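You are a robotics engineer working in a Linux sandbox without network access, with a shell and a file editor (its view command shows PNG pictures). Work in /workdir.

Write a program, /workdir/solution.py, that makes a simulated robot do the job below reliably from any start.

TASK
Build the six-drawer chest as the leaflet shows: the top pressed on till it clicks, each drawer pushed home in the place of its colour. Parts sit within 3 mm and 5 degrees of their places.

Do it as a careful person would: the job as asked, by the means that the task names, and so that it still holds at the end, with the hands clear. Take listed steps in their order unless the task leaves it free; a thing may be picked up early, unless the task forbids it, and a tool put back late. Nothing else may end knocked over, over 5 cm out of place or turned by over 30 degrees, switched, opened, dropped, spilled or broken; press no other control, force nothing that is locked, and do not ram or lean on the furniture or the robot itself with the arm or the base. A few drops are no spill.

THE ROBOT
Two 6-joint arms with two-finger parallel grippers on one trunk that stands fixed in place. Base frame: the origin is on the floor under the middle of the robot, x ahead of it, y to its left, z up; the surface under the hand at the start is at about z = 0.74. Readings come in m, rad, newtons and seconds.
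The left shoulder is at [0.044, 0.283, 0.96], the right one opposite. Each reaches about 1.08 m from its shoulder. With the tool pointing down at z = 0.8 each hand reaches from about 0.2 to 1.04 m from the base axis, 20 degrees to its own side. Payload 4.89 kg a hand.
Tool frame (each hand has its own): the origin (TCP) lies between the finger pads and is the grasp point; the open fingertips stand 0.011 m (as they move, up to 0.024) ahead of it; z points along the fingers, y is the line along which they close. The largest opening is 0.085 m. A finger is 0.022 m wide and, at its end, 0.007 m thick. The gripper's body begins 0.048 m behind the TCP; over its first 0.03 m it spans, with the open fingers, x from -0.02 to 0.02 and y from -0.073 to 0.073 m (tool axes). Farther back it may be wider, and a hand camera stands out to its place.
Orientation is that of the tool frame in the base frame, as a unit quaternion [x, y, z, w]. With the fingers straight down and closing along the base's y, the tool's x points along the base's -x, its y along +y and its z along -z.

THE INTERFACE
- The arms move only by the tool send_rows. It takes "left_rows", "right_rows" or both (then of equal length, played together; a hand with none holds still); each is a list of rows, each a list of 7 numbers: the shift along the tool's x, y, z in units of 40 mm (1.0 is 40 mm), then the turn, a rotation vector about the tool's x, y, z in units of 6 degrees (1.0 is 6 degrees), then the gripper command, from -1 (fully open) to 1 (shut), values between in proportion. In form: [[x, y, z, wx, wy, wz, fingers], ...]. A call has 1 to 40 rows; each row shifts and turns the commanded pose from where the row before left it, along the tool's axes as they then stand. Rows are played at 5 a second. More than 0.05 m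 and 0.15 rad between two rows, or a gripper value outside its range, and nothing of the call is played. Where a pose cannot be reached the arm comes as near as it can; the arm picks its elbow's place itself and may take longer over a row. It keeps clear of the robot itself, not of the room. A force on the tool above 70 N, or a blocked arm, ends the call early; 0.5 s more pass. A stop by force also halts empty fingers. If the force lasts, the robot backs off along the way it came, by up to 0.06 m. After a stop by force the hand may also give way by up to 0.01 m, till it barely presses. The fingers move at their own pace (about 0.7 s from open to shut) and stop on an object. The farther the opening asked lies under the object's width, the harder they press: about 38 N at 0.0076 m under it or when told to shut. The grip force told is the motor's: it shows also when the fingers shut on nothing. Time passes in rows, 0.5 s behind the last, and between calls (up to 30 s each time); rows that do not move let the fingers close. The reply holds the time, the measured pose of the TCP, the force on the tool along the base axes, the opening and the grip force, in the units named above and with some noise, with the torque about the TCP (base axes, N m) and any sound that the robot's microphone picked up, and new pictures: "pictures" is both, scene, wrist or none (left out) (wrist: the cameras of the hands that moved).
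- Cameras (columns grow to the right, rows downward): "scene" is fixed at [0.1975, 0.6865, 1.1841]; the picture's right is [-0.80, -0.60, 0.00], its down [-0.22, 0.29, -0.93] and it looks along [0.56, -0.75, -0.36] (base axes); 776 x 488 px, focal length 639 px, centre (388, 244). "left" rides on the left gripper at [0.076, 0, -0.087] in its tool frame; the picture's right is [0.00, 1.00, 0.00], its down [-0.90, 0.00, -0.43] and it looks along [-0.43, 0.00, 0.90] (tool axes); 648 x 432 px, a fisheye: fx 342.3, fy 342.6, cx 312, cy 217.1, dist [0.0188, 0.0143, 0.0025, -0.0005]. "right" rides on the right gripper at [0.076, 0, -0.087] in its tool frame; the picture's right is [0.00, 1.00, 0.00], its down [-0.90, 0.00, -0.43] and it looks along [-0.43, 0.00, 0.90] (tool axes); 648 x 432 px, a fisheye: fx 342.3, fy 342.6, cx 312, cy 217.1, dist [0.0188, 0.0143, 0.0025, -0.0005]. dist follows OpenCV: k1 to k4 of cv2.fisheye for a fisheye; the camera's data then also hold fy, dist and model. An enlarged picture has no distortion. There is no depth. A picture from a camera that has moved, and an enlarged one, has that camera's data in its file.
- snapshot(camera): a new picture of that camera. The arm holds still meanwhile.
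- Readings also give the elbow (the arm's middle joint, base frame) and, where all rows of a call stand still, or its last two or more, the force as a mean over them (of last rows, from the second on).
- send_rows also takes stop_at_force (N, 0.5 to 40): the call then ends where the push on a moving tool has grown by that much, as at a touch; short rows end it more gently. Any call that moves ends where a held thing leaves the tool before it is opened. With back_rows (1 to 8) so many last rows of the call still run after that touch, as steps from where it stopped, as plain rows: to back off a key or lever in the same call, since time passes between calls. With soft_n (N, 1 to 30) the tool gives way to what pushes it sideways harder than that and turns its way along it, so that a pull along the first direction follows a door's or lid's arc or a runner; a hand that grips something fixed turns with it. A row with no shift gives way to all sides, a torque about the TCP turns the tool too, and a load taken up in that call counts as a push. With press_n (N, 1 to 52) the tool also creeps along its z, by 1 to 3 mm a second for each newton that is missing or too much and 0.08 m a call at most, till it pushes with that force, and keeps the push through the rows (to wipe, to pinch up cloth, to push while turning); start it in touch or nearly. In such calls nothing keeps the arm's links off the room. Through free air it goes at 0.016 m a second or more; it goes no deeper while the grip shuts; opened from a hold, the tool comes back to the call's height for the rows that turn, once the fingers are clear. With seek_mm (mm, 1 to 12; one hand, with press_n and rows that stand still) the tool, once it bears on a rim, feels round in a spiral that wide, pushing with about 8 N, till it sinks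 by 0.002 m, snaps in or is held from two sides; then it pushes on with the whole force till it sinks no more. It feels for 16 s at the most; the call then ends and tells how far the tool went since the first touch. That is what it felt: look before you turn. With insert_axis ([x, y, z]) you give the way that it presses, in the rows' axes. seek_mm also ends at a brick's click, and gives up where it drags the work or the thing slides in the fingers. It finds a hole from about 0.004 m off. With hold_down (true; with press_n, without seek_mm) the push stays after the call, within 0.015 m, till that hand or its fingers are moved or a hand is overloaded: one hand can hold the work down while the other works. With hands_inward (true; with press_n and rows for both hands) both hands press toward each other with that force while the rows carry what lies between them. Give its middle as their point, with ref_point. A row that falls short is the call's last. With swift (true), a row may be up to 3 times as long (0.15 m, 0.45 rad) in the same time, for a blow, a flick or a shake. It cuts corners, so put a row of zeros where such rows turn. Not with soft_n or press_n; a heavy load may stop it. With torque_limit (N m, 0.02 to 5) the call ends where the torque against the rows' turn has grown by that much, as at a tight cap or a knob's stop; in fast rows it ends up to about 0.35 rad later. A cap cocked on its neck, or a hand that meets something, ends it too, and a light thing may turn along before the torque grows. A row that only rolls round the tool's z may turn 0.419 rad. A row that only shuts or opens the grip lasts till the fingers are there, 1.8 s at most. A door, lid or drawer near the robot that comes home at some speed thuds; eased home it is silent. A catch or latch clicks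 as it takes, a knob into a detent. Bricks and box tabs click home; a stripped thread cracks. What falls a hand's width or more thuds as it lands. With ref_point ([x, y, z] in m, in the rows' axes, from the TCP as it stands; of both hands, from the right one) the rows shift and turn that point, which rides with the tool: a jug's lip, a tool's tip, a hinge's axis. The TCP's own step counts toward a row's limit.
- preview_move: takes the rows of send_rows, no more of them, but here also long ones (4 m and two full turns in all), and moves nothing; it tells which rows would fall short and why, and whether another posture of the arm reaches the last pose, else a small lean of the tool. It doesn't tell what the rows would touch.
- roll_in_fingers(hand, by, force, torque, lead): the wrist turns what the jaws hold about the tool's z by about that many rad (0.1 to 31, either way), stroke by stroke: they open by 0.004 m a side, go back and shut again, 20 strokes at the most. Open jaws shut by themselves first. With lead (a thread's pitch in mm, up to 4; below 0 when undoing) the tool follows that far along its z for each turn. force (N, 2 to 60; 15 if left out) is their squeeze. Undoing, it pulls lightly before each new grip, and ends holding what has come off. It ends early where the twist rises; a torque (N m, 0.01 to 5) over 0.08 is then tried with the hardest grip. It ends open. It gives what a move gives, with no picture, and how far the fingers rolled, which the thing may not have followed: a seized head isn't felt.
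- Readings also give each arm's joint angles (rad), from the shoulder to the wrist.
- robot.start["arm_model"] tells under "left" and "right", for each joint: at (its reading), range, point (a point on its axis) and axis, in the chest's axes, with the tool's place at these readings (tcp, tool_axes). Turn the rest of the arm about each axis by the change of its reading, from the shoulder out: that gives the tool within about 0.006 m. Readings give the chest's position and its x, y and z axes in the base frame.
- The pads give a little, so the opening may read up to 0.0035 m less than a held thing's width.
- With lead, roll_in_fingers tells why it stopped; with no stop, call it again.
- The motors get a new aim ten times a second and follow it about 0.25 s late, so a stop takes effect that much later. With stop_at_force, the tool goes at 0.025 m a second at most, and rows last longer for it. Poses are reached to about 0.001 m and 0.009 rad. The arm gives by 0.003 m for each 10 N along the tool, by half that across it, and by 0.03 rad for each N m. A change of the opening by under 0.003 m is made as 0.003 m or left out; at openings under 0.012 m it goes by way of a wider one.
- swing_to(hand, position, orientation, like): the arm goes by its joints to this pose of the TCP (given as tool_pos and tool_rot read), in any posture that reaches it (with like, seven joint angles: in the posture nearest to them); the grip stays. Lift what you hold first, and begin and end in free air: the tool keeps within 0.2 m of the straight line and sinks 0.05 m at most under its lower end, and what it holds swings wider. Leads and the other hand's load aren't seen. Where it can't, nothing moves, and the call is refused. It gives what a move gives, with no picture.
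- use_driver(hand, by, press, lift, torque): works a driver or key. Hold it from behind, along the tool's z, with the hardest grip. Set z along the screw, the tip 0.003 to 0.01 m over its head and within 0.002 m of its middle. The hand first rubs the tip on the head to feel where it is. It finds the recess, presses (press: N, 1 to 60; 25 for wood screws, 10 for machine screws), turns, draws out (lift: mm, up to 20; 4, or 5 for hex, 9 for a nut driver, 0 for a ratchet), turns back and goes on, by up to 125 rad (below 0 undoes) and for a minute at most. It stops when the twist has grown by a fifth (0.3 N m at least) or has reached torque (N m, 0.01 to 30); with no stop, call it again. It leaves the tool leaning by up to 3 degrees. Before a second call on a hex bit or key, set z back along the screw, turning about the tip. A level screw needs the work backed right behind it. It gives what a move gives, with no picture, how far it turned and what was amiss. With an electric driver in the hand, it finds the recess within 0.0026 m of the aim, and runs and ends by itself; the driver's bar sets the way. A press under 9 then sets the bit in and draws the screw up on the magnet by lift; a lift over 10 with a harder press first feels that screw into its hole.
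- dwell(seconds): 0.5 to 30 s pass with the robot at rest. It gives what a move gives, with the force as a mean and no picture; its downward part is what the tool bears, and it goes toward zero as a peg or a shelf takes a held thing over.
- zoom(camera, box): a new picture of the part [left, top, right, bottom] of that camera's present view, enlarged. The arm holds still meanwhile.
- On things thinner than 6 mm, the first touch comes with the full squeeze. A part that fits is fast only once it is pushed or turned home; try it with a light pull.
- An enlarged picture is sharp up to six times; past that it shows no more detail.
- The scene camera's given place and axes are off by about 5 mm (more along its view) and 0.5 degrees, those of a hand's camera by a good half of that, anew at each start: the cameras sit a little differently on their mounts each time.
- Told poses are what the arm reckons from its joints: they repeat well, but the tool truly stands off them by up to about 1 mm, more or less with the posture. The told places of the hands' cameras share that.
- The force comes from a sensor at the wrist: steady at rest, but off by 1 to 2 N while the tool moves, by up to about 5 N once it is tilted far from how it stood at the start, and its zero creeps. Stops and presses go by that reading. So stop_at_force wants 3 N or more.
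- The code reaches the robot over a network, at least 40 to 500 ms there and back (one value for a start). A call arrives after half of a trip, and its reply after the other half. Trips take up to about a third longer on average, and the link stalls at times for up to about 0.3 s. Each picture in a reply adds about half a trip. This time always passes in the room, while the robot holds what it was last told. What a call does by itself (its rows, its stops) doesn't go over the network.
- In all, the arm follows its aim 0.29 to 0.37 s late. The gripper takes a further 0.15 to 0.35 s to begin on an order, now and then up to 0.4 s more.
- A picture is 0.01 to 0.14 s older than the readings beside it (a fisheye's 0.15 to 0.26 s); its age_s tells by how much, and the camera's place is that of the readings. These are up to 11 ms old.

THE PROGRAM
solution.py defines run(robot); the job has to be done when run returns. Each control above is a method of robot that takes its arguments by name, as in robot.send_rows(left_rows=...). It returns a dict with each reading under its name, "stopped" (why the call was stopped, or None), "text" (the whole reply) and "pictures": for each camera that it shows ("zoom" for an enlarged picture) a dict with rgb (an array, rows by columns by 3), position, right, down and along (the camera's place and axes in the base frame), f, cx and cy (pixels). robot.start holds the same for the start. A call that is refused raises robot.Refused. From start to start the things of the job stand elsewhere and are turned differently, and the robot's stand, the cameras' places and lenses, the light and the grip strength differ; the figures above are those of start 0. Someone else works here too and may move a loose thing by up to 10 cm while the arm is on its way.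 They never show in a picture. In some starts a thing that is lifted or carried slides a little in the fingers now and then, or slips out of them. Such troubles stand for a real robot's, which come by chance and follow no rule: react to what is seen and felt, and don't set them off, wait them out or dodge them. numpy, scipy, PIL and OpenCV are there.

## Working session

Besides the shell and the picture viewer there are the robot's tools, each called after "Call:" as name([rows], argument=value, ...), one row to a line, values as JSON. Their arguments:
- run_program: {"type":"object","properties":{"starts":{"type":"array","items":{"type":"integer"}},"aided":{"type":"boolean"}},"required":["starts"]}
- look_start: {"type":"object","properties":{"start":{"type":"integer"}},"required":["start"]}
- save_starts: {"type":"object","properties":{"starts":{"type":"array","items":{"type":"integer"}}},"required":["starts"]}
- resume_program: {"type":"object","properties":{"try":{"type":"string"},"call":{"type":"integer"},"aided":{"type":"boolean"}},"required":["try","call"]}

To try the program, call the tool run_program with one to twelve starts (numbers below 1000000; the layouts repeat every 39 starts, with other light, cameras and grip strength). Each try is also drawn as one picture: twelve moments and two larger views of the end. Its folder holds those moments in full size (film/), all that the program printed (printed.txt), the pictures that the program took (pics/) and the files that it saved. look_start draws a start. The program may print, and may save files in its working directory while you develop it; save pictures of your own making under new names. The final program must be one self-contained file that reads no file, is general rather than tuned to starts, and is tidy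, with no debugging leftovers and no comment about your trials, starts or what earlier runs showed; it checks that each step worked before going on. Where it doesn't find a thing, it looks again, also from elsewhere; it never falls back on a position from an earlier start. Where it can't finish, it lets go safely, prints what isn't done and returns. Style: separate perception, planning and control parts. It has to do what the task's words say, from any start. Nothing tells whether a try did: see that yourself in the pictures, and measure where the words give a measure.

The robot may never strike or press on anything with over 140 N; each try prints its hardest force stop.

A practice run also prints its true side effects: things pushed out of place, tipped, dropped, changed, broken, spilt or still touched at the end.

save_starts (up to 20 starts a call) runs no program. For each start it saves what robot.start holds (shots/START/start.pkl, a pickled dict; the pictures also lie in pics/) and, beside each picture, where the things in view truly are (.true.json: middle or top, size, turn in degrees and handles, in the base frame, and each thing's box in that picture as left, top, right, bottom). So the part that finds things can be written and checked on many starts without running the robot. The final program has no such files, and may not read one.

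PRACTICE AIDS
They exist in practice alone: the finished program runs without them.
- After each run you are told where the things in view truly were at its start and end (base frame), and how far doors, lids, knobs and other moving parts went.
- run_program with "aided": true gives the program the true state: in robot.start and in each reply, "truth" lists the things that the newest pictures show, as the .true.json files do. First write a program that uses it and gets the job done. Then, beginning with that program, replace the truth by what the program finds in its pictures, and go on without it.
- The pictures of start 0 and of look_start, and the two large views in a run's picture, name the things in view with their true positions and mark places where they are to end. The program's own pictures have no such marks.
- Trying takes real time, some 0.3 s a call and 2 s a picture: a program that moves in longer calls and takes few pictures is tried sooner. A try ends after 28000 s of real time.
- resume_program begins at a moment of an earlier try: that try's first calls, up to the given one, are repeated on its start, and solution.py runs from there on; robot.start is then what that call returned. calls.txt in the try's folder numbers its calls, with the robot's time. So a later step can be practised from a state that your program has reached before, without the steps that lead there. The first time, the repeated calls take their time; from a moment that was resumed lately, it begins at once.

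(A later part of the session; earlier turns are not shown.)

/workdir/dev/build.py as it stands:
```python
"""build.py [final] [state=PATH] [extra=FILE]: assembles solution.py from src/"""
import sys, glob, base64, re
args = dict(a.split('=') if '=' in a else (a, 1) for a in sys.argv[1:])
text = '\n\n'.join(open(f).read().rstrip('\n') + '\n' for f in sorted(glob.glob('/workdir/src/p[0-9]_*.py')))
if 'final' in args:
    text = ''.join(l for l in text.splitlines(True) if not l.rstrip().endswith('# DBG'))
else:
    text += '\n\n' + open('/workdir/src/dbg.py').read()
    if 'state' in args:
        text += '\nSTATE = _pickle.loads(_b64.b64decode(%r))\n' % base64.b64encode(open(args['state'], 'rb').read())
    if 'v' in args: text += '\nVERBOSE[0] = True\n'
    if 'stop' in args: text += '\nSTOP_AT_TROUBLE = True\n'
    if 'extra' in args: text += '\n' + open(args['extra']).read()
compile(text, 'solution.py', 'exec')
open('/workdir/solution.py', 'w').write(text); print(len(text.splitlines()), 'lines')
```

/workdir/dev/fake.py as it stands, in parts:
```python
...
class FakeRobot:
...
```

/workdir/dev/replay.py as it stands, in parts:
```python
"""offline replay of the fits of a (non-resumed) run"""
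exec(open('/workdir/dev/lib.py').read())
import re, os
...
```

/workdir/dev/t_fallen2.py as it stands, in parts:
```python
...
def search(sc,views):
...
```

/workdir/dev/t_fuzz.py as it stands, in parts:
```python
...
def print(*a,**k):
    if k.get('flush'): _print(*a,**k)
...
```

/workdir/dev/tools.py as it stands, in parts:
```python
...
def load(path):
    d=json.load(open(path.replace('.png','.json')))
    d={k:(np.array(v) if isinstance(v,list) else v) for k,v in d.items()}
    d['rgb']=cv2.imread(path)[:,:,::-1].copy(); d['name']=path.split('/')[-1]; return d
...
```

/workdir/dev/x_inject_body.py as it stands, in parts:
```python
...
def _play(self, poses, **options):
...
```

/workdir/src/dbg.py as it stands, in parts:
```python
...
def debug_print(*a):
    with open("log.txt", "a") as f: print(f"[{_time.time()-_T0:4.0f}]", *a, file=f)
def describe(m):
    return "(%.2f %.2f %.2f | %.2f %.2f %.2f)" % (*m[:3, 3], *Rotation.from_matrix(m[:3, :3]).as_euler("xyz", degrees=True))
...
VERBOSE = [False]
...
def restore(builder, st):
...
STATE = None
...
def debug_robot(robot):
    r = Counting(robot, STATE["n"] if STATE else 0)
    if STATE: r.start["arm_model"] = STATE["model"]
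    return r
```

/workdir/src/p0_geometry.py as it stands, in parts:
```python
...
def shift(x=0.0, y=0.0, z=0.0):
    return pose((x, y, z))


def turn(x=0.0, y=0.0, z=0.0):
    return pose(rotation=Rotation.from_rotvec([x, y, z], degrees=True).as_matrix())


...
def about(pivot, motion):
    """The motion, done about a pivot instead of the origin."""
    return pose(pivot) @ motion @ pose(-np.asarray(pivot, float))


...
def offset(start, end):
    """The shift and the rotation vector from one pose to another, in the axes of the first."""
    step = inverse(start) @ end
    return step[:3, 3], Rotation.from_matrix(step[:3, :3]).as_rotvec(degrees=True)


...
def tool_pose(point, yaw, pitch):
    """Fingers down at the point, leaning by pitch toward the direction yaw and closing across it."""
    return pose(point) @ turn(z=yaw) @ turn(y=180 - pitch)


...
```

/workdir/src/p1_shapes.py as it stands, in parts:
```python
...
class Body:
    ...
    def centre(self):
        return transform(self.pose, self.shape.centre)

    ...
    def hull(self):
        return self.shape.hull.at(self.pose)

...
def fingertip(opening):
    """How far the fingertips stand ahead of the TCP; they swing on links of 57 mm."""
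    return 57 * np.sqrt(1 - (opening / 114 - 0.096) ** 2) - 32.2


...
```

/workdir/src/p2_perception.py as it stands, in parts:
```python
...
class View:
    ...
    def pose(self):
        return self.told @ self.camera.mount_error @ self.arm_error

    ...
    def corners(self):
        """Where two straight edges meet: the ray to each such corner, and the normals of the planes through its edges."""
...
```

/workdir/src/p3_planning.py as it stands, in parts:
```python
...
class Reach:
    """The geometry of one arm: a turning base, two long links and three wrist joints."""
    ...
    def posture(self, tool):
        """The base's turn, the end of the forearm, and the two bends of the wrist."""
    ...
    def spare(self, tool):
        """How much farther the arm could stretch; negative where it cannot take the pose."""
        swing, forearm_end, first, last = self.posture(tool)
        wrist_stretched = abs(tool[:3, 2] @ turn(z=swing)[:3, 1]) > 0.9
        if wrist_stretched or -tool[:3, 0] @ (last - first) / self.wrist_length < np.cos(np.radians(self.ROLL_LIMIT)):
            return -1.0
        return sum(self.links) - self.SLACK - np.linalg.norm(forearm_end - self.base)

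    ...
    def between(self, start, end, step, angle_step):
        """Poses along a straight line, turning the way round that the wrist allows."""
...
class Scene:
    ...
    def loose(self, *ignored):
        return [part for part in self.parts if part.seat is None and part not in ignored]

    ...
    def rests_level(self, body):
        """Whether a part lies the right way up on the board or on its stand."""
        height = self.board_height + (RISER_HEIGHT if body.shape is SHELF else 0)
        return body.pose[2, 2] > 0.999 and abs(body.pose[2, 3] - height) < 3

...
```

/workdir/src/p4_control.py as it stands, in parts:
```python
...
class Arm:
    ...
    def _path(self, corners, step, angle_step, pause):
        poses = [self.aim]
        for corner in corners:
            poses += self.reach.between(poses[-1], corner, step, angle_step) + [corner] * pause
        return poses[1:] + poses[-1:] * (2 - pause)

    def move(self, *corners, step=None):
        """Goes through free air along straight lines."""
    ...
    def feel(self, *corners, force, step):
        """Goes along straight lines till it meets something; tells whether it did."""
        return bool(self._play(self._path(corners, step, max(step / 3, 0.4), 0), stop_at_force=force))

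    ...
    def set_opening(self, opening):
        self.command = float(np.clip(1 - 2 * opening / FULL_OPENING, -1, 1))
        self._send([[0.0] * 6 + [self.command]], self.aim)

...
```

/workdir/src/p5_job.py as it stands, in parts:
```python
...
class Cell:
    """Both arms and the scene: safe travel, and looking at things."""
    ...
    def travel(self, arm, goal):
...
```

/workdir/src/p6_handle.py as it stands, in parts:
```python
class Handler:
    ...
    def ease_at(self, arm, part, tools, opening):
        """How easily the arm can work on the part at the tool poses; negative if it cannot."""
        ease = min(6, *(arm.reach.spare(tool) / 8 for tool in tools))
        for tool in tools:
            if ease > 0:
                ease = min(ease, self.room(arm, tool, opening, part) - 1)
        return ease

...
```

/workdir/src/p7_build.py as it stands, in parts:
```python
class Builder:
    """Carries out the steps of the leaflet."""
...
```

View /workdir/runs/018_start14/film.png

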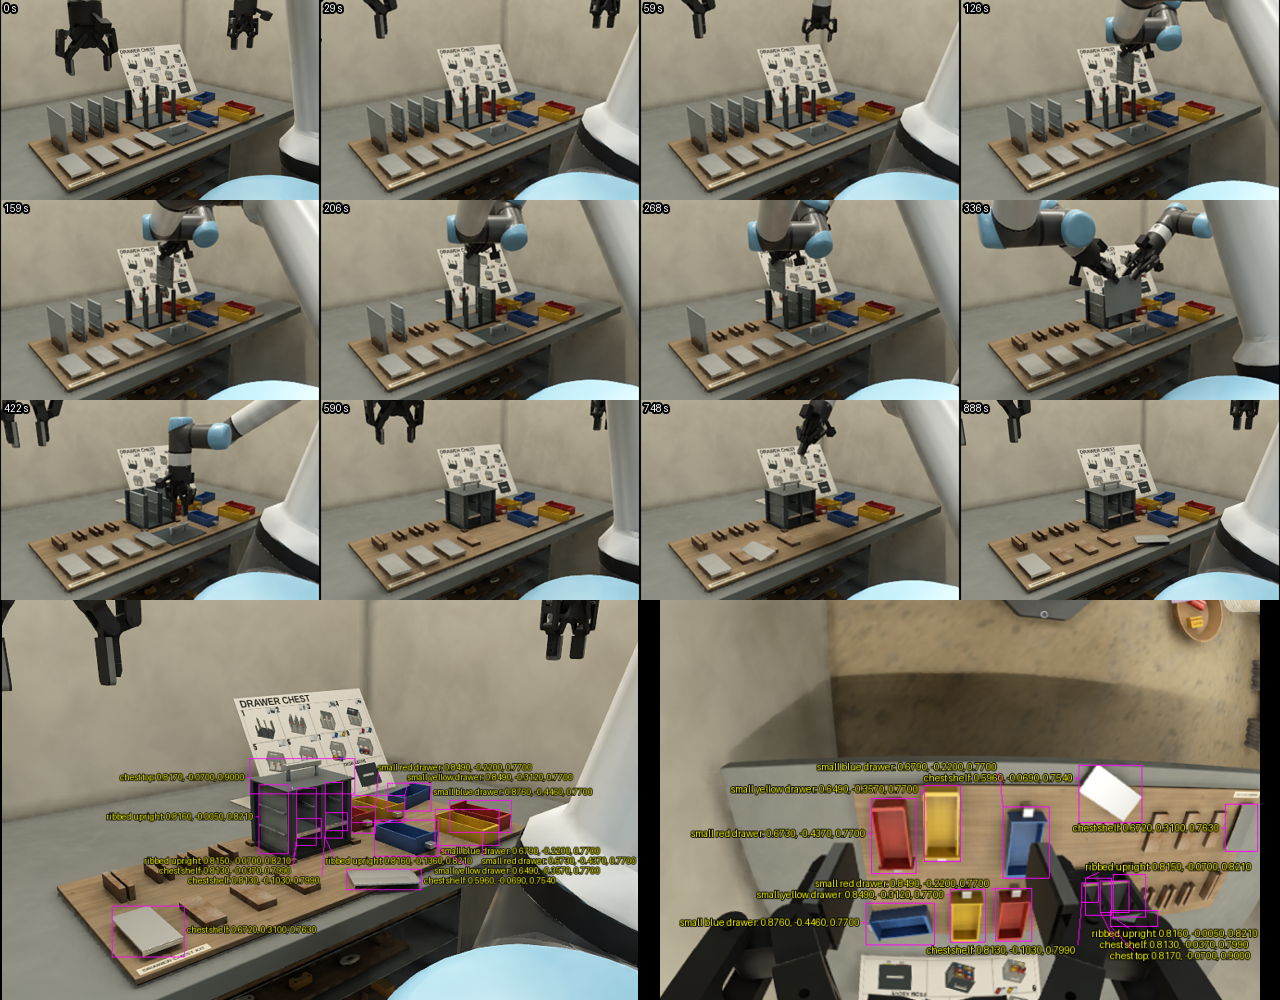

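```bash
cd /workdir; cat > /tmp/t.py <<'E'
exec(open('/workdir/dev/fake.py').read())
r=FakeRobot(14); R=Reach(r.start['arm_model']['right'],r.start['chest position'])
def P(x,y,z,a,b,c): return pose((x,y,z),Rotation.from_euler('xyz',(a,b,c),degrees=True).as_matrix())
g=P(100.73,0,.7,0,-45.04,0)
for m in (P(648.70,15.49,878.55,-0.62,-69.48,-64.50),P(655.85,46.08,949.30,-37.43,-33.80,-91.94)):
    T=m@g; print(describe(T),T[:3,2],R.spare(T))
    sw,fe,f,l=R.posture(T); print(sw,fe,f,l,np.degrees(np.arccos(-T[:3,0]@(l-f)/R.wrist_length)), T[:3,2]@turn(z=sw)[:3,1])
A=P(648.70,15.49,878.55,-0.62,-69.48,-64.50)@g;B=P(655.85,46.08,949.30,-37.43,-33.80,-91.94)@g
for T in R.between(A,B,12,4):
    sw,fe,f,l=R.posture(T); print(T[:3,2],round(sw),fe,np.degrees(np.arccos(-T[:3,0]@(l-f)/R.wrist_length)).round(), (T[:3,2]@turn(z=sw)[:3,1]).round(2),R.spare(T).round())
E
OMP_NUM_THREADS=1 python3 /tmp/t.py; grep -h "short\|out of reach" runs/01[3-8]*/log.txt | cut -c1-330 | head
```

```text
(663.63 -15.78 973.13 | -179.48 -65.48 114.44) [-0.38  0.82 -0.42] 151.07530841946914
5.7461328736229325 [ 689.55 -356.74 1132.2 ] [ 676.13 -223.42 1132.2 ] [ 756.74 -215.31 1073.57] 50.12519241656341 0.8588244569279478
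(653.45 -37.28 1005.80 | -81.81 -59.32 -34.50) [0.46 0.89 0.07] 295.1828816190389
4.065865947669056 [ 565.47 -384.16  889.17] [ 555.97 -250.51  889.17] [ 542.2  -251.49  988.22] 142.8179109537525 0.8502760924482289
[-0.36  0.83 -0.42] 6 [ 680.75 -359.58 1130.45] 53.0 0.86 160.0
[-0.34  0.84 -0.42] 5 [ 671.99 -362.33 1128.33] 56.0 0.87 169.0
[-0.31  0.85 -0.42] 5 [ 663.29 -364.98 1125.83] 59.0 0.88 179.0
[-0.29  0.86 -0.42] 5 [ 654.66 -367.54 1122.92] 62.0 0.88 188.0
[-0.26  0.87 -0.42] 5 [ 646.12 -369.99 1119.61] 66.0 0.89 197.0
[-0.24  0.88 -0.42] 5 [ 637.69 -372.35 1115.88] 69.0 0.89 207.0
[-0.21  0.88 -0.42] 5 [ 629.41 -374.6  1111.73] 73.0 0.9 216.0
[1320]     #360 t=837 right [656.8 -32.2 997.3] err [ 3.3  5.1 -8.5] [  3.5 -16.2 -12.6] F [-0.5  1.4  0.8] T [-0.08, 0.14, -0.04] gap 54.7 | right hand out of reach, approached as far as the arm can: row 21 (row 21: joint 6 at its end (1 is at the shoulder); short by 0.001 m and 0.052 rad)
[1320] TROUBLE the right arm fell short by 10 mm
[1345] TROUBLE the right arm fell short by 12 mm
[1348] TROUBLE the right arm fell short by 15 mm
[1352] TROUBLE the right arm fell short by 18 mmTraceback (most recent call last):
  File "/tmp/t.py", line 10, in <module>
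    sw,fe,f,l=R.posture(T); print(T[:3,2],round(sw),fe,np.degrees(np.arccos(-T[:3,0]@(l-f)/R.wrist_length)).round(), (T[:3,2]@turn(z=sw)[:3,1]).round(2),R.spare(T).round())
                                                                                                                                                         ^^^^^^^^^^^^^^^^
AttributeError: 'float' object has no attribute 'round'
```

```bash
cd /workdir; cat dev/x_inject_body.py dev/x_which.py; cat > dev/x_preview.py <<'E'
def run(robot):
    robot = debug_robot(robot)
    cell = Cell(robot); rng = np.random.default_rng(int(robot.start["left_tool_pos"][0] * 1e4)); out = []
    for arm in (cell.right, cell.left):
        other = cell.other(arm)
        other.move(tool_pose((470, other.side * 600, 1150), 0, 0))
        arm.move(tool_pose((650, arm.side * 150, 1100), 0, 0))
        n = 0
        while n < 170:
            goal = tool_pose(rng.uniform((600, -150, 800), (1000, 300, 1050)) * (1, arm.side, 1), rng.uniform(-180, 180), rng.uniform(20, 95)) @ turn(z=rng.uniform(-180, 180))
            path = arm.reach.between(arm.aim, goal, 45, 8)
            if len(path) > 40 or min(arm.reach.spare(t) for t in arm.reach.between(arm.aim, goal, 12, 4)) < 0: continue
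            n += 1
            tools = [arm.aim, *path]
            steps = np.array([np.concatenate(offset(*pair)) for pair in zip(tools, tools[1:])]) / (40, 40, 40, 6, 6, 6)
            try: r = robot.preview_move(**{f"{arm.hand}_rows": [[*s, -1.0] for s in steps.tolist()]})
            except robot.Refused as e: r = {"text": "REFUSED " + str(e)}
            out.append((arm.hand, path, r["text"]))
            if n < 3: debug_print(r)
    _pickle.dump((out, robot.start["arm_model"], robot.start["chest position"]), open("previews.pkl", "wb"))
E
python3 dev/build.py extra=dev/x_preview.py
```

```text
INJ = dict(rows=None, count={}, plan={}, rng=None)
_grasp, _play0, _run0 = Arm.grasp, Arm._play, run
def grasp(self, part, grip):
    ok = _grasp(self, part, grip); name = part.shape.name
    if ok:
        n = INJ["count"][name] = INJ["count"].get(name, 0) + 1
        INJ["rows"] = int(INJ["rng"].integers(*ROWS[name])) if n in INJ["plan"].get(name, ()) else None
    return ok
def _play(self, poses, **options):
    if self.held and INJ["rows"] is not None and not options:
        k = INJ["rows"]
        if k < min(len(poses), 36):
            INJ["rows"] = None; tools = [self.aim, *poses, poses[-1], poses[-1], poses[-1]][:k + 5]
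            steps = np.array([np.concatenate(offset(*p)) for p in zip(tools, tools[1:])]) / (40, 40, 40, 6, 6, 6)
            opened = float(np.clip(1 - 2 * (self.grip.width + 12) / FULL_OPENING, -1, 1))
            part, self.held = self.held, None
            self._send([[*s, 1.0 if i < k - 1 else opened] for i, s in enumerate(steps.tolist())], tools[-1]); self.command = opened
            part.pose = self.tool @ self.in_hand
            debug_print("DROPPED", part.name, k, len(poses), describe(part.pose))
            self.set_opening(0)
            raise Lost(part, self.hand, self.taken_from)
        INJ["rows"] = max(k - len(poses), 1)
    return _play0(self, poses, **options)
Arm.grasp, Arm._play = grasp, _play
ROWS = {"upright": (8, 22), "back sheet": (9, 34), "top": (8, 21), "shelf": (8, 17), "drawer": (8, 24)}
def run(robot):
    s = which(robot) if not STATE else -1
    INJ["rng"] = np.random.default_rng(SEED + s); INJ["plan"] = PLANS.get(s, {}); debug_print("PLAN", s, INJ["plan"])
    _run0(robot)
WHICH = {0: [0.509, 0.234, 1.116], 1: [0.6, 0.24, 1.063], 2: [0.512, 0.228, 1.079], 3: [0.515, 0.22, 1.045], 4: [0.683, 0.292, 1.047], 5: [0.636, 0.274, 1.016], 6: [0.6, 0.342, 1.067], 7: [0.521, 0.207, 1.063], 8: [0.515, 0.223, 1.068], 9: [0.615, 0.349, 1.107], 10: [0.557, 0.271, 1.05], 11: [0.522, 0.204, 1.118], 12: [0.664, 0.284, 1.066], 13: [0.548, 0.301, 1.024], 14: [0.621, 0.263, 1.027], 15: [0.598, 0.246, 1.095], 16: [0.553, 0.091, 1.027], 17: [0.521, 0.207, 1.118], 18: [0.531, 0.178, 1.061], 19: [0.397, 0.593, 1.045]}
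def which(robot): return min(WHICH, key=lambda s: np.linalg.norm(np.subtract(WHICH[s], robot.start["left_tool_pos"])))
2344 lines
```

Call:
run_program(starts=[0,5])

```text
start 0: the program crashed; ended at 23 s after 175 calls; force stops 0; side effects: none; picture: runs/019_start0/film.png
truly, at the start (base frame, m): ribbed upright middle [0.85, 0.09, 0.811], turned -90.0 degrees; ribbed upright middle [0.85, 0.152, 0.811], turned -90.0 degrees; ribbed upright middle [0.85, 0.214, 0.811], turned -90.0 degrees; back sheet middle [0.83, 0.291, 0.811], turned 0.0 degrees; chest shelf middle [0.672, 0.052, 0.763], turned -90.0 degrees; chest shelf middle [0.672, 0.138, 0.763], turned -90.0 degrees; chest shelf middle [0.672, 0.224, 0.763], turned -90.0 degrees; chest shelf middle [0.672, 0.31, 0.763], turned -90.0 degrees; small yellow drawer middle [0.849, -0.312, 0.77], turned -90.0 degrees; small blue drawer middle [0.679, -0.22, 0.77], turned -90.0 degrees; small blue drawer middle [0.644, -0.493, 0.77], turned -84.0 degrees; small red drawer middle [0.849, -0.22, 0.77], turned -90.0 degrees; small red drawer middle [0.679, -0.404, 0.77], turned -90.0 degrees; small yellow drawer middle [0.679, -0.312, 0.77], turned -90.0 degrees; chest top middle [0.661, -0.07, 0.77], turned -90.0 degrees; chest frame middle [0.816, -0.07, 0.821], turned -90.0 degrees
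truly, at the end (base frame, m): ribbed upright middle [0.85, 0.09, 0.811], turned -90.0 degrees; ribbed upright middle [0.85, 0.152, 0.811], turned -90.0 degrees; ribbed upright middle [0.85, 0.214, 0.811], turned -90.0 degrees; back sheet middle [0.83, 0.291, 0.811], turned 0.0 degrees; chest shelf middle [0.672, 0.052, 0.763], turned -90.0 degrees; chest shelf middle [0.672, 0.138, 0.763], turned -90.0 degrees; chest shelf middle [0.672, 0.224, 0.763], turned -90.0 degrees; chest shelf middle [0.672, 0.31, 0.763], turned -90.0 degrees; small yellow drawer middle [0.849, -0.312, 0.77], turned -90.0 degrees; small blue drawer middle [0.679, -0.22, 0.77], turned -90.0 degrees; small blue drawer middle [0.644, -0.493, 0.77], turned -84.0 degrees; small red drawer middle [0.849, -0.22, 0.77], turned -90.0 degrees; small red drawer middle [0.679, -0.404, 0.77], turned -90.0 degrees; small yellow drawer middle [0.679, -0.312, 0.77], turned -90.0 degrees; chest top middle [0.661, -0.07, 0.77], turned -90.0 degrees
LEANT 175 ['the right forearm leant on something, up to 30 N', 'stopped in row 10 (right hand): the arm was blocked; the commanded pose is now the measured one']
Traceback (most recent call last):
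  File "solution.py", line 2330, in run
    other.move(tool_pose((470, other.side * 600, 1150), 0, 0))
    ~~~~~~~~~~^^^^^^^^^^^^^^^^^^^^^^^^^^^^^^^^^^^^^^^^^^^^^^^^
  File "solution.py", line 1440, in move
    raise Trouble(f"the {self.hand} arm was stopped: {stopped}")
<run_path>.Trouble: the right arm was stopped: stopped in row 10 (right hand): the arm was blocked; the commanded pose is now the measured one

start 5: the program crashed; ended at 38 s after 175 calls; force stops 0; side effects: none; picture: runs/019_start5/film.png
truly, at the start (base frame, m): ribbed upright middle [0.9, 0.14, 0.811], turned -90.0 degrees; ribbed upright middle [0.9, 0.202, 0.811], turned -90.0 degrees; ribbed upright middle [0.9, 0.264, 0.811], turned -90.0 degrees; back sheet middle [0.88, 0.341, 0.811], turned 0.0 degrees; chest shelf middle [0.722, 0.102, 0.763], turned -90.0 degrees; chest shelf middle [0.722, 0.188, 0.763], turned -90.0 degrees; chest shelf middle [0.722, 0.274, 0.763], turned -90.0 degrees; chest shelf middle [0.722, 0.36, 0.763], turned -90.0 degrees; small yellow drawer middle [0.899, -0.262, 0.77], turned -90.0 degrees; small blue drawer middle [0.729, -0.17, 0.77], turned -90.0 degrees; small blue drawer middle [0.947, -0.408, 0.77], turned -8.0 degrees; small red drawer middle [0.875, -0.174, 0.77], turned 86.0 degrees; small red drawer middle [0.719, -0.407, 0.77], turned -23.0 degrees; small yellow drawer middle [0.693, -0.27, 0.77], turned 85.0 degrees; chest top middle [0.711, -0.02, 0.77], turned -90.0 degrees; chest kit board middle [0.805, -0.02, 0.758], turned -90.0 degrees
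truly, at the end (base frame, m): ribbed upright middle [0.9, 0.14, 0.811], turned -90.0 degrees; ribbed upright middle [0.9, 0.202, 0.811], turned -90.0 degrees; ribbed upright middle [0.9, 0.264, 0.811], turned -90.0 degrees; back sheet middle [0.88, 0.341, 0.811], turned 0.0 degrees; chest shelf middle [0.722, 0.102, 0.763], turned -90.0 degrees; chest shelf middle [0.722, 0.188, 0.763], turned -90.0 degrees; chest shelf middle [0.722, 0.274, 0.763], turned -90.0 degrees; chest shelf middle [0.722, 0.36, 0.763], turned -90.0 degrees; small yellow drawer middle [0.899, -0.262, 0.77], turned -90.0 degrees; small blue drawer middle [0.729, -0.17, 0.77], turned -90.0 degrees; small blue drawer middle [0.947, -0.408, 0.77], turned -8.0 degrees; small red drawer middle [0.875, -0.174, 0.77], turned 86.0 degrees; small red drawer middle [0.719, -0.407, 0.77], turned -23.0 degrees; small yellow drawer middle [0.693, -0.27, 0.77], turned 85.0 degrees; chest top middle [0.711, -0.02, 0.77], turned -90.0 degrees
LEANT 175 ['the right forearm leant on something, up to 31 N', 'stopped in row 8 (right hand): the arm was blocked; the commanded pose is now the measured one']
Traceback (most recent call last):
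  File "solution.py", line 2330, in run
    other.move(tool_pose((470, other.side * 600, 1150), 0, 0))
    ~~~~~~~~~~^^^^^^^^^^^^^^^^^^^^^^^^^^^^^^^^^^^^^^^^^^^^^^^^
  File "solution.py", line 1440, in move
    raise Trouble(f"the {self.hand} arm was stopped: {stopped}")
<run_path>.Trouble: the right arm was stopped: stopped in row 8 (right hand): the arm was blocked; the commanded pose is now the measured one
```

```bash
cd /workdir; cut -c1-900 runs/019_start0/log.txt | head -5; sed -i 's/other.move(tool_pose((470, other.side \* 600, 1150), 0, 0))/other.move(tool_pose((470, 520 if other.side > 0 else -330, 1120), 0, 0))/; s/rng.uniform((600, -150, 800)/rng.uniform((600, -80, 800)/' dev/x_preview.py; python3 dev/build.py extra=dev/x_preview.py
```

```text
[   7] {'stopped': None, 'text': 'every row is in reach', 'every row is in reach': '', 'pictures': {}}
[   7] {'stopped': None, 'text': 'every row is in reach', 'every row is in reach': '', 'pictures': {}}
[  49]     #175 t=23 right [ 519.6 -475.  1138. ] err [0. 0. 0.] [0. 0. 0.] F [ 0.1 -0.2 -0.2] T [0.02, 0.0, 0.02] gap 85.2 | the right forearm leant on something, up to 30 N / stopped in row 10 (right hand): the arm was blocked; the commanded pose is now the measured one
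2344 lines
```

Call:
run_program(starts=[5])

```text
start 5: the program ran to its end; ended at 73 s after 346 calls; force stops 0; side effects: none; picture: runs/020_start5/film.png
truly, at the start (base frame, m): ribbed upright middle [0.9, 0.14, 0.811], turned -90.0 degrees; ribbed upright middle [0.9, 0.202, 0.811], turned -90.0 degrees; ribbed upright middle [0.9, 0.264, 0.811], turned -90.0 degrees; back sheet middle [0.88, 0.341, 0.811], turned 0.0 degrees; chest shelf middle [0.722, 0.102, 0.763], turned -90.0 degrees; chest shelf middle [0.722, 0.188, 0.763], turned -90.0 degrees; chest shelf middle [0.722, 0.274, 0.763], turned -90.0 degrees; chest shelf middle [0.722, 0.36, 0.763], turned -90.0 degrees; small yellow drawer middle [0.899, -0.262, 0.77], turned -90.0 degrees; small blue drawer middle [0.729, -0.17, 0.77], turned -90.0 degrees; small blue drawer middle [0.947, -0.408, 0.77], turned -8.0 degrees; small red drawer middle [0.875, -0.174, 0.77], turned 86.0 degrees; small red drawer middle [0.719, -0.407, 0.77], turned -23.0 degrees; small yellow drawer middle [0.693, -0.27, 0.77], turned 85.0 degrees; chest top middle [0.711, -0.02, 0.77], turned -90.0 degrees; chest kit board middle [0.805, -0.02, 0.758], turned -90.0 degrees
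truly, at the end (base frame, m): ribbed upright middle [0.9, 0.14, 0.811], turned -90.0 degrees; ribbed upright middle [0.9, 0.202, 0.811], turned -90.0 degrees; ribbed upright middle [0.9, 0.264, 0.811], turned -90.0 degrees; back sheet middle [0.88, 0.341, 0.811], turned 0.0 degrees; chest shelf middle [0.722, 0.102, 0.763], turned -90.0 degrees; chest shelf middle [0.722, 0.188, 0.763], turned -90.0 degrees; chest shelf middle [0.722, 0.274, 0.763], turned -90.0 degrees; chest shelf middle [0.722, 0.36, 0.763], turned -90.0 degrees; small yellow drawer middle [0.899, -0.262, 0.77], turned -90.0 degrees; small blue drawer middle [0.729, -0.17, 0.77], turned -90.0 degrees; small blue drawer middle [0.947, -0.408, 0.77], turned -8.0 degrees; small red drawer middle [0.875, -0.174, 0.77], turned 86.0 degrees; small red drawer middle [0.719, -0.407, 0.77], turned -23.0 degrees; small yellow drawer middle [0.693, -0.27, 0.77], turned 85.0 degrees; chest top middle [0.711, -0.02, 0.77], turned -90.0 degrees; chest kit board middle [0.805, -0.02, 0.758], turned -90.0 degrees
```

```bash
cd /workdir; cat > /tmp/t.py <<'E'
exec(open('/workdir/dev/lib.py').read())
import re,collections
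out,model,cp=pickle.load(open('runs/020_start5/previews.pkl','rb'))
R={h:Reach(model[h],cp) for h in model}
def joints(R,T):
    sw,fe,f,l=R.posture(T); Z=turn(z=sw)[:3,:3]; link=(l-f)/R.wrist_length; n=Z[:,1]
    span=fe-R.base; L=np.linalg.norm(span); a,b=R.links
    el=np.degrees(np.arctan2(span[2],span@Z[:,0])); fore=el-np.degrees(np.arccos(np.clip((L*L+b*b-a*a)/(2*L*b),-1,1)))
    le=np.degrees(np.arctan2(link[2],link@Z[:,0]))
    roll=np.degrees(np.arctan2(T[:3,1]@link,-T[:3,0]@link))
    return np.array([sw,fore,le,le-fore,np.degrees(np.arcsin(T[:3,2]@n))*np.sign(R.base[1]),roll,L])
print(collections.Counter(re.sub(r'[\d.]+','#',t)[:150] for _,_,t in out).most_common())
ok=np.array([joints(R[h],p[-1]) for h,p,t in out if 'every row' in t]); print(np.percentile(ok,[0,2,10,50,90,98,100],axis=0))
for h,p,t in out:
    if 'every row' not in t:
        k=int(re.search(r'rows? (\d+)',t)[1]); print(h,k,len(p),joints(R[h],p[k-1]).round(),p[k-1][:3,2],t[:170])
E
OMP_NUM_THREADS=1 python3 /tmp/t.py | cut -c1-330 | head -70
```

```text
[('every row is in reach', 339), ("left hand would fall short: row # (row #: the arm would meet the robot's body; short by # m and # rad; no clear posture reaches the last pose from her", 1)]
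[[ -45.42  -91.2   -89.52  -77.7   -62.73 -167.97  360.12]
 [ -35.17  -76.34  -66.67  -60.11  -58.39 -162.44  398.91]
 [ -21.62  -64.56  -36.55  -27.06  -40.37 -138.98  457.58]
 [   0.93  -31.28   23.62   54.22   -0.05    1.99  655.06]
 [  24.21   -5.55   78.08  133.4    46.91  134.7   776.8 ]
 [  35.37    5.65   93.77  164.     58.31  160.81  798.14]
 [  40.1    14.91   97.08  178.24   62.27  167.86  806.29]]
left 12 12 [-22. -32. -13.  18.  62. -57. 607.] [ 0.23  0.86 -0.46] left hand would fall short: row 12 (row 12: the arm would meet the robot's body; short by 0.015 m and 0.105 rad; no clear posture reaches the last pose from here; it does
```

```bash
cd /workdir; for r in runs/01[0-8]*; do n=$(grep -c "DROPPED" $r/log.txt 2>/dev/null); s=$(grep -h "slipped" $r/printed.txt 2>/dev/null | sed 's/.*: the //; s/ slipped.*//' | tr '\n' ','); echo "$(basename $r) inj=$n lifts=$(grep -c 'still there' $r/log.txt 2>/dev/null) $s"; done; cat dev/x_carry.py; grep -h -B3 -A1 "left the tool" runs/016*/log.txt | cut -c1-260 | head -60
```

```text
010_start0 inj= lifts= 
011_start0 inj=0 lifts=0 
011_start1 inj=0 lifts=3 
011_start16 inj=0 lifts=3 
012_start1 inj=0 lifts=7 
013_start1 inj=0 lifts=3 
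014_start0 inj=0 lifts=17 
014_start1 inj=0 lifts=5 
014_start2 inj=0 lifts=19 
014_start3 inj=0 lifts=12 shelf,
014_start4 inj=0 lifts=9 upright,
014_start5 inj=0 lifts=8 
015_start1 inj=0 lifts=5 
015_start10 inj=0 lifts=16 
015_start11 inj=0 lifts=19 back sheet,shelf,blue drawer,
015_start12 inj=0 lifts=17 
015_start13 inj=0 lifts=17 
015_start3 inj=0 lifts=18 yellow drawer,
015_start4 inj=0 lifts=17 
015_start5 inj=0 lifts=19 
015_start6 inj=0 lifts=17 
015_start7 inj=0 lifts=18 
015_start8 inj=0 lifts=20 
015_start9 inj=0 lifts=17 red drawer,
016_start1 inj=0 lifts=30 22 the shelf,
016_start10 inj=0 lifts=26 25 the upright,
016_start11 inj=0 lifts=19 18 the upright,
016_start2 inj=0 lifts=30 
016_start3 inj=0 lifts=30 6 the upright,16 the shelf,
016_start4 inj=0 lifts=24 12 the upright,16 the shelf,17 the top,18 the upright,
016_start9 inj=0 lifts=30 
017_start0 inj=5 lifts=7 
017_start12 inj=7 lifts=7 
017_start13 inj=7 lifts=7 
017_start14 inj=6 lifts=7 
017_start15 inj=6 lifts=7 
017_start16 inj=6 lifts=7 
017_start5 inj=7 lifts=7 
017_start6 inj=7 lifts=7 
017_start7 inj=7 lifts=7 
017_start8 inj=7 lifts=7 
018_start0 inj=1 lifts=3 upright,
018_start1 inj=0 lifts=18 shelf,shelf,shelf,yellow drawer,
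018_start12 inj=1 lifts=9 shelf,
018_start13 inj=3 lifts=18 top,yellow drawer,red drawer,
018_start14 inj=1 lifts=9 shelf,shelf,
018_start5 inj=1 lifts=20 upright,
018_start6 inj=1 lifts=3 upright,
018_start7 inj=1 lifts=4 back sheet,
018_start8 inj=2 lifts=20 top,shelf,
def run(robot):
    robot = debug_robot(robot); b = Builder(robot); cell, sc, h = b.cell, b.scene, b.handler
    b.survey.run(); checkpoint(cell, "surveyed")
    steps = leaflet_steps(sc.colours); lifts = 0
    for i in range(30):
        step = steps[(1, 2, 3, 1, 5, 4)[i % 6]]
        try:
            debug_print("STEP", step.title, step.colour); lifts += 1
            if step.shape is BACK:
                arm = b.fetch(step, BACK_GRIPS[:1], places=[])
                cell.travel(arm, arm.tool_for(arm.from_own_side(shift(650, 0, sc.board_height + 150) @ turn(z=90))))
            elif step.shape is UPRIGHT:
                arm = b.fetch_upright(step); cell.travel(arm, arm.tool_for(b.at(step.seat) @ shift(z=140)))
            elif step.shape is TOP:
                arm = b.fetch_top(step); cell.travel(arm, arm.tool_for(b.at(step.seat) @ shift(z=24)))
            else:
                arm = b.fetch(step, [shelf_grip(35)], places=[]); cell.travel(arm, arm.tool_for(b.at(step.seat) @ shift(-134, 0, 60)))
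            debug_print("RETURN")
            h.put_back(arm)
        except Trouble as t:
            debug_print("TROUBLE", t)
            if isinstance(t, Lost):
                print(i, t, (inverse(sc.frame.pose) @ t.part.pose)[:3, 3].round()); sc.parts.remove(t.part)
            try:
                b.stand_down(); checkpoint(cell, "trouble"); b.survey.find_parts()
            except Trouble as t:
                print("end", t); break
            if len(sc.parts) < 15: break
    print("lifts", lifts)
[1380]     fits [0.98]
[1380]   gauge shelf 0.98 moved (0.42 -0.13 -0.03 | 0.45 -0.13 0.54) frame (866.22 -119.58 753.56 | 0.00 -0.00 0.09)
[1380]         part in frame (-201.02 378.56 64.99 | 0.08 -0.02 0.46)
[1385]     #427 t=1035 left [674.3 -23.4 869. ] err [0. 0. 0.] [0. 0. 0.] F [1.7 0.5 0.3] T [-0.13, 0.23, -0.08] gap 0.0 | stopped in row 10 (left hand): the held thing left the tool; the commanded pose is now the measured one
[1385] TROUBLE the shelf slipped out of the left hand
--
[1365]     fits [0.9]
[1365]   gauge upright 0.9 moved (-1.02 0.27 -0.26 | 0.34 0.99 -0.06) frame (866.62 -70.06 752.15 | -0.00 -0.00 0.05)
[1365]         part in frame (36.92 284.79 53.13 | 0.64 1.00 -0.23)
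[1371]     #473 t=987 left [ 864.    -3.4 1015.7] err [0. 0. 0.] [0. 0. 0.] F [ 0.3 -0.5 -0.4] T [0.13, 0.06, 0.05] gap 0.0 | stopped in row 17 (left hand): the held thing left the tool; the commanded pose is now the measured one
[1371] TROUBLE the upright slipped out of the left hand
--
[1087]     fits [0.94]
[1087]   gauge upright 0.94 moved (-1.24 -0.17 -0.39 | -0.08 0.88 0.04) frame (816.21 -119.78 753.46 | -0.00 0.00 -0.01)
[1087]         part in frame (35.63 284.38 54.09 | -0.05 0.84 -0.31)
[1092]     #351 t=822 left [ 835.8   43.6 1040.6] err [0. 0. 0.] [0. 0. 0.] F [-0.7  0.   3.4] T [0.07, 0.29, 0.0] gap 0.0 | stopped in row 10 (left hand): the held thing left the tool; the commanded pose is now the measured one
[1092] TROUBLE the upright slipped out of the left hand
--
[ 449] STEP the middle upright grey
[ 449]   eases [5.5, 5.4, 5.6, -61.9, -21.7, 2.1]
[ 459]   still there upright 0.95 (1.02 -0.57 -0.39 | 0.00 0.03 -0.13)
[ 470]     #148 t=319 left [902.  139.7 918.9] err [0. 0. 0.] [0. 0. 0.] F [0.1 0.3 0.9] T [-0.06, 0.07, -0.1] gap 0.0 | stopped in row 6 (left hand): the held thing left the tool; the commanded pose is now the measured one
[ 470] TROUBLE the upright slipped out of the left hand
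--
[ 964]     fits [0.99]
[ 964]   gauge shelf 0.99 moved (1.12 0.01 0.22 | 0.16 -0.06 0.10) frame (867.05 -19.88 752.65 | 0.00 -0.00 0.03)
[ 964]         part in frame (-199.73 379.48 66.29 | 0.17 -0.06 0.43)
[ 967]     #323 t=696 left [674.9 170.7 855. ] err [0. 0. 0.] [0. 0. 0.] F [0.3 1.  0.4] T [-0.12, 0.07, -0.15] gap 0.0 | stopped in row 7 (left hand): the held thing left the tool; the commanded pose is now the measured one
[ 967] TROUBLE the shelf slipped out of the left hand
--
[ 738] STEP the middle upright grey
[ 738]   eases [5.7, 5.6, 5.6, -59.3, 2.2, -21.3]
[ 748]   still there upright 0.91 (0.36 -0.09 -0.11 | 0.00 0.01 0.05)
[ 757]     #250 t=573 left [898.6 263.  920.3] err [0. 0. 0.] [0. 0. 0.] F [ 1.8 -0.2 -3.7] T [0.01, -0.15, -0.05] gap 0.0 | stopped in row 7 (left hand): the held thing left the tool; the commanded pose is now the measured one
[ 757] TROUBLE the upright slipped out of the left hand
--
[ 961]   eases [5.2, 5.1, 1.3, 5.4, 4.7, 4.7, 1.2, -2.4]
[ 967]   still there shelf 1.0 (0.91 0.20 -0.81 | 0.00 -0.00 0.09)
[ 967]   marks shelf [1. 0.]
[ 977]     #317 t=739 left [671.4 359.3 833.2] err [0. 0. 0.] [0. 0. 0.] F [ 1.3  0.2 -3.5] T [0.0, -0.09, -0.07] gap 34.7 | stopped in row 7 (left hand): the held thing left the tool; the commanded pose is now the measured one
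[ 977] TROUBLE the shelf slipped out of the left hand
--
[1060]     fits [0.95]
[1060]   gauge top 0.95 moved (-0.20 0.15 -0.11 | 0.14 0.28 0.07) frame (865.72 -20.27 752.51 | -0.00 0.00 0.06)
[1060]         part in frame (-155.12 1.44 54.89 | -0.01 0.29 -0.40)
[1064]     #339 t=803 right [839.6 -19.8 964.8] err [0. 0. 0.] [0. 0. 0.] F [-1.3 -0.7 -0.4] T [0.12, -0.14, -0.1] gap 0.0 | stopped in row 11 (right hand): the held thing left the tool; the commanded pose is now the measured one
[1064] TROUBLE the top slipped out of the right hand
--
[1280] STEP the middle upright grey
[1280]   eases [5.6, 5.7, 5.6, -21.3, -67.4, 2.2]
[1298]   still there upright 0.88 (-0.13 0.17 -0.36 | -0.05 0.05 0.08)
[1309]     #382 t=955 left [910.2 262.4 917.3] err [0. 0. 0.] [0. 0. 0.] F [ 0.9  0.5 -4.4] T [-0.08, -0.32, -0.15] gap 0.0 | stopped in row 5 (left hand): the held thing left the tool; the commanded pose is now the measured one
[1309] TROUBLE the upright slipped out of the left hand
```

```bash
cd /workdir
grep -h "fallen upright\|fallen back\|CHECKPOINT.*again" runs/018_start0/log.txt runs/018_start6/log.txt runs/018_start7/log.txt | cut -c1-150 | head -24
cat > dev/x_drag.py <<'E'
def run(robot):
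    robot = debug_robot(robot); b = Builder(robot); restore(b, STATE); cell, sc, h = b.cell, b.scene, b.handler
    VERBOSE[0] = True
    part = next(p for p in sc.loose() if not sc.rests_level(p)); top = part.hull.corners()[:, 2].max()
    debug_print(part.name, describe(part.pose), part.centre, top)
    arm = cell.right; spot = np.array([*part.centre[:2], top - 5])
    def tool(yaw): return tool_pose(spot, yaw, 45) @ shift(11, 0, -fingertip(24))
    yaw = max(range(-30, 60, 10), key=lambda y: h.ease_at(arm, part, [shift(z=z) @ tool(y) for z in (0, 40)], 24) - abs(y - 10) / 100)
    debug_print(yaw, h.ease_at(arm, part, [tool(yaw)], 24))
    arm.set_opening(24); cell.travel(arm, shift(z=30) @ tool(yaw))
    arm.feel(shift(z=-4) @ tool(yaw), force=4, step=3)
    start = shift(z=-1) @ arm.aim
    arm.feel(start, force=10, step=1)
    for k in range(1, 5):
        arm._play(arm._path([shift(-8 * k) @ about(spot, turn(z=8 * k)) @ start], 3, 2, 0))
    arm.move(shift(z=40) @ arm.aim, step=10)
E
python3 dev/build.py extra=dev/x_drag.py state=$(ls runs/018_start0/state_* | sed -n 8p); ls runs/018_start0/state_*
```

```text
[ 368] fallen upright 0.77 (155.28 -15.54 -2.66 | -90.00 0.01 -68.91) 3
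[ 368] CHECKPOINT call 81 t=None surveyed again
[ 637] CHECKPOINT call 160 t=None surveyed again
[ 712] CHECKPOINT call 183 t=None surveyed again
[ 786] CHECKPOINT call 206 t=None surveyed again
[ 874] CHECKPOINT call 229 t=None surveyed again
[ 955] CHECKPOINT call 252 t=None surveyed again
[ 542] fallen upright 0.81 (139.81 109.86 -2.86 | 89.98 0.03 70.71) 6
[ 542] CHECKPOINT call 137 t=None surveyed again
[ 622] CHECKPOINT call 160 t=None surveyed again
[ 708] CHECKPOINT call 183 t=None surveyed again
[ 754] CHECKPOINT call 195 t=None surveyed again
[ 812] CHECKPOINT call 207 t=None surveyed again
[ 674] fallen back sheet 0.91 (-50.82 226.17 18.63 | -89.58 -2.33 -10.42) 6
[ 676] CHECKPOINT call 169 t=None surveyed again
[ 727] CHECKPOINT call 181 t=None surveyed again
[ 796] CHECKPOINT call 193 t=None surveyed again
[ 858] CHECKPOINT call 205 t=None surveyed again
[ 919] CHECKPOINT call 217 t=None surveyed again
2342 lines
runs/018_start0/state_0041.pkl
runs/018_start0/state_0049.pkl
runs/018_start0/state_0052.pkl
runs/018_start0/state_0081.pkl
runs/018_start0/state_0090.pkl
runs/018_start0/state_0111.pkl
runs/018_start0/state_0120.pkl
runs/018_start0/state_0136.pkl
runs/018_start0/state_0138.pkl
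runs/018_start0/state_0160.pkl
runs/018_start0/state_0161.pkl
runs/018_start0/state_0183.pkl
runs/018_start0/state_0184.pkl
runs/018_start0/state_0206.pkl
runs/018_start0/state_0207.pkl
runs/018_start0/state_0229.pkl
runs/018_start0/state_0230.pkl
runs/018_start0/state_0252.pkl
```

```bash
cd /workdir; python3 dev/build.py extra=dev/x_drag.py state=runs/018_start0/state_0081.pkl
```

```text
2342 lines
```

Call:
resume_program(try="018_start0", call=81)

```text
start 0: the program crashed; ended at 198 s after 4 calls; force stops 0; side effects: none; picture: runs/021_start0/film.png
truly, at the start (base frame, m): ribbed upright middle [0.85, 0.09, 0.811], turned -90.0 degrees; ribbed upright middle [0.85, 0.152, 0.811], turned -90.0 degrees; ribbed upright middle [0.85, 0.214, 0.811], turned -90.0 degrees; back sheet middle [0.83, 0.291, 0.811], turned 0.0 degrees; chest shelf middle [0.672, 0.052, 0.763], turned -90.0 degrees; chest shelf middle [0.672, 0.138, 0.763], turned -90.0 degrees; chest shelf middle [0.672, 0.224, 0.763], turned -90.0 degrees; chest shelf middle [0.672, 0.31, 0.763], turned -90.0 degrees; small yellow drawer middle [0.849, -0.312, 0.77], turned -90.0 degrees; small blue drawer middle [0.679, -0.22, 0.77], turned -90.0 degrees; small blue drawer middle [0.644, -0.493, 0.77], turned -84.0 degrees; small red drawer middle [0.849, -0.22, 0.77], turned -90.0 degrees; small red drawer middle [0.679, -0.404, 0.77], turned -90.0 degrees; small yellow drawer middle [0.679, -0.312, 0.77], turned -90.0 degrees; chest top middle [0.661, -0.07, 0.77], turned -90.0 degrees; chest frame middle [0.816, -0.07, 0.821], turned -90.0 degrees
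truly, at the end (base frame, m): ribbed upright middle [1.026, -0.065, 0.749], turned 173.0 degrees; ribbed upright middle [0.85, 0.152, 0.811], turned -90.0 degrees; ribbed upright middle [0.85, 0.214, 0.811], turned -90.0 degrees; back sheet middle [0.83, 0.291, 0.811], turned 0.0 degrees; chest shelf middle [0.672, 0.052, 0.763], turned -90.0 degrees; chest shelf middle [0.672, 0.138, 0.763], turned -90.0 degrees; chest shelf middle [0.672, 0.224, 0.763], turned -90.0 degrees; chest shelf middle [0.672, 0.31, 0.763], turned -90.0 degrees; small yellow drawer middle [0.849, -0.312, 0.77], turned -90.0 degrees; small blue drawer middle [0.679, -0.22, 0.77], turned -90.0 degrees; small blue drawer middle [0.645, -0.493, 0.77], turned -84.0 degrees; small red drawer middle [0.849, -0.22, 0.77], turned -90.0 degrees; small red drawer middle [0.679, -0.404, 0.77], turned -90.0 degrees; small yellow drawer middle [0.679, -0.312, 0.77], turned -90.0 degrees; chest top middle [0.661, -0.07, 0.77], turned -90.0 degrees; chest frame middle [0.817, -0.07, 0.821], turned -90.0 degrees
LEANT 85 ['the right forearm leant on something, up to 58 N', 'stopped in row 8 (right hand): the arm was blocked; the commanded pose is now the measured one']
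Traceback (most recent call last):
  File "solution.py", line 2336, in run
    arm.set_opening(24); cell.travel(arm, shift(z=30) @ tool(yaw))
                         ~~~~~~~~~~~^^^^^^^^^^^^^^^^^^^^^^^^^^^^^^
  File "solution.py", line 1537, in travel
    arm.move(*corners)
    ~~~~~~~~^^^^^^^^^^
  File "solution.py", line 1440, in move
    raise Trouble(f"the {self.hand} arm was stopped: {stopped}")
<run_path>.Trouble: the right arm was stopped: stopped in row 8 (right hand): the arm was blocked; the commanded pose is now the measured one
```

```bash
cd /workdir; cut -c1-300 runs/021_start0/log.txt
```

```text
[ 155] upright (971.79 -85.63 748.97 | -90.00 0.01 -69.09) [1048.703832    -56.2510652   748.96552952] 758.4757078315054
[ 155] -10 -0.3271280981433762
[ 156]     #84 t=196 right [ 869.5  -11.  1039.3] err [-0.3 -0.5 -0.2] [ 0.1  0.1 -0.2] F [-0.3  0.4  0.8] T [-0.06, 0.0, 0.05] gap 24.0 | 
[ 160]     #85 t=198 right [1007.1  -47.3  821.8] err [0. 0. 0.] [0. 0. 0.] F [-0.3  1.6 -0.5] T [-0.19, 0.03, -0.05] gap 24.0 | the right forearm leant on something, up to 58 N / stopped in row 8 (right hand): the arm was blocked; the commanded pose is now the measured one
```

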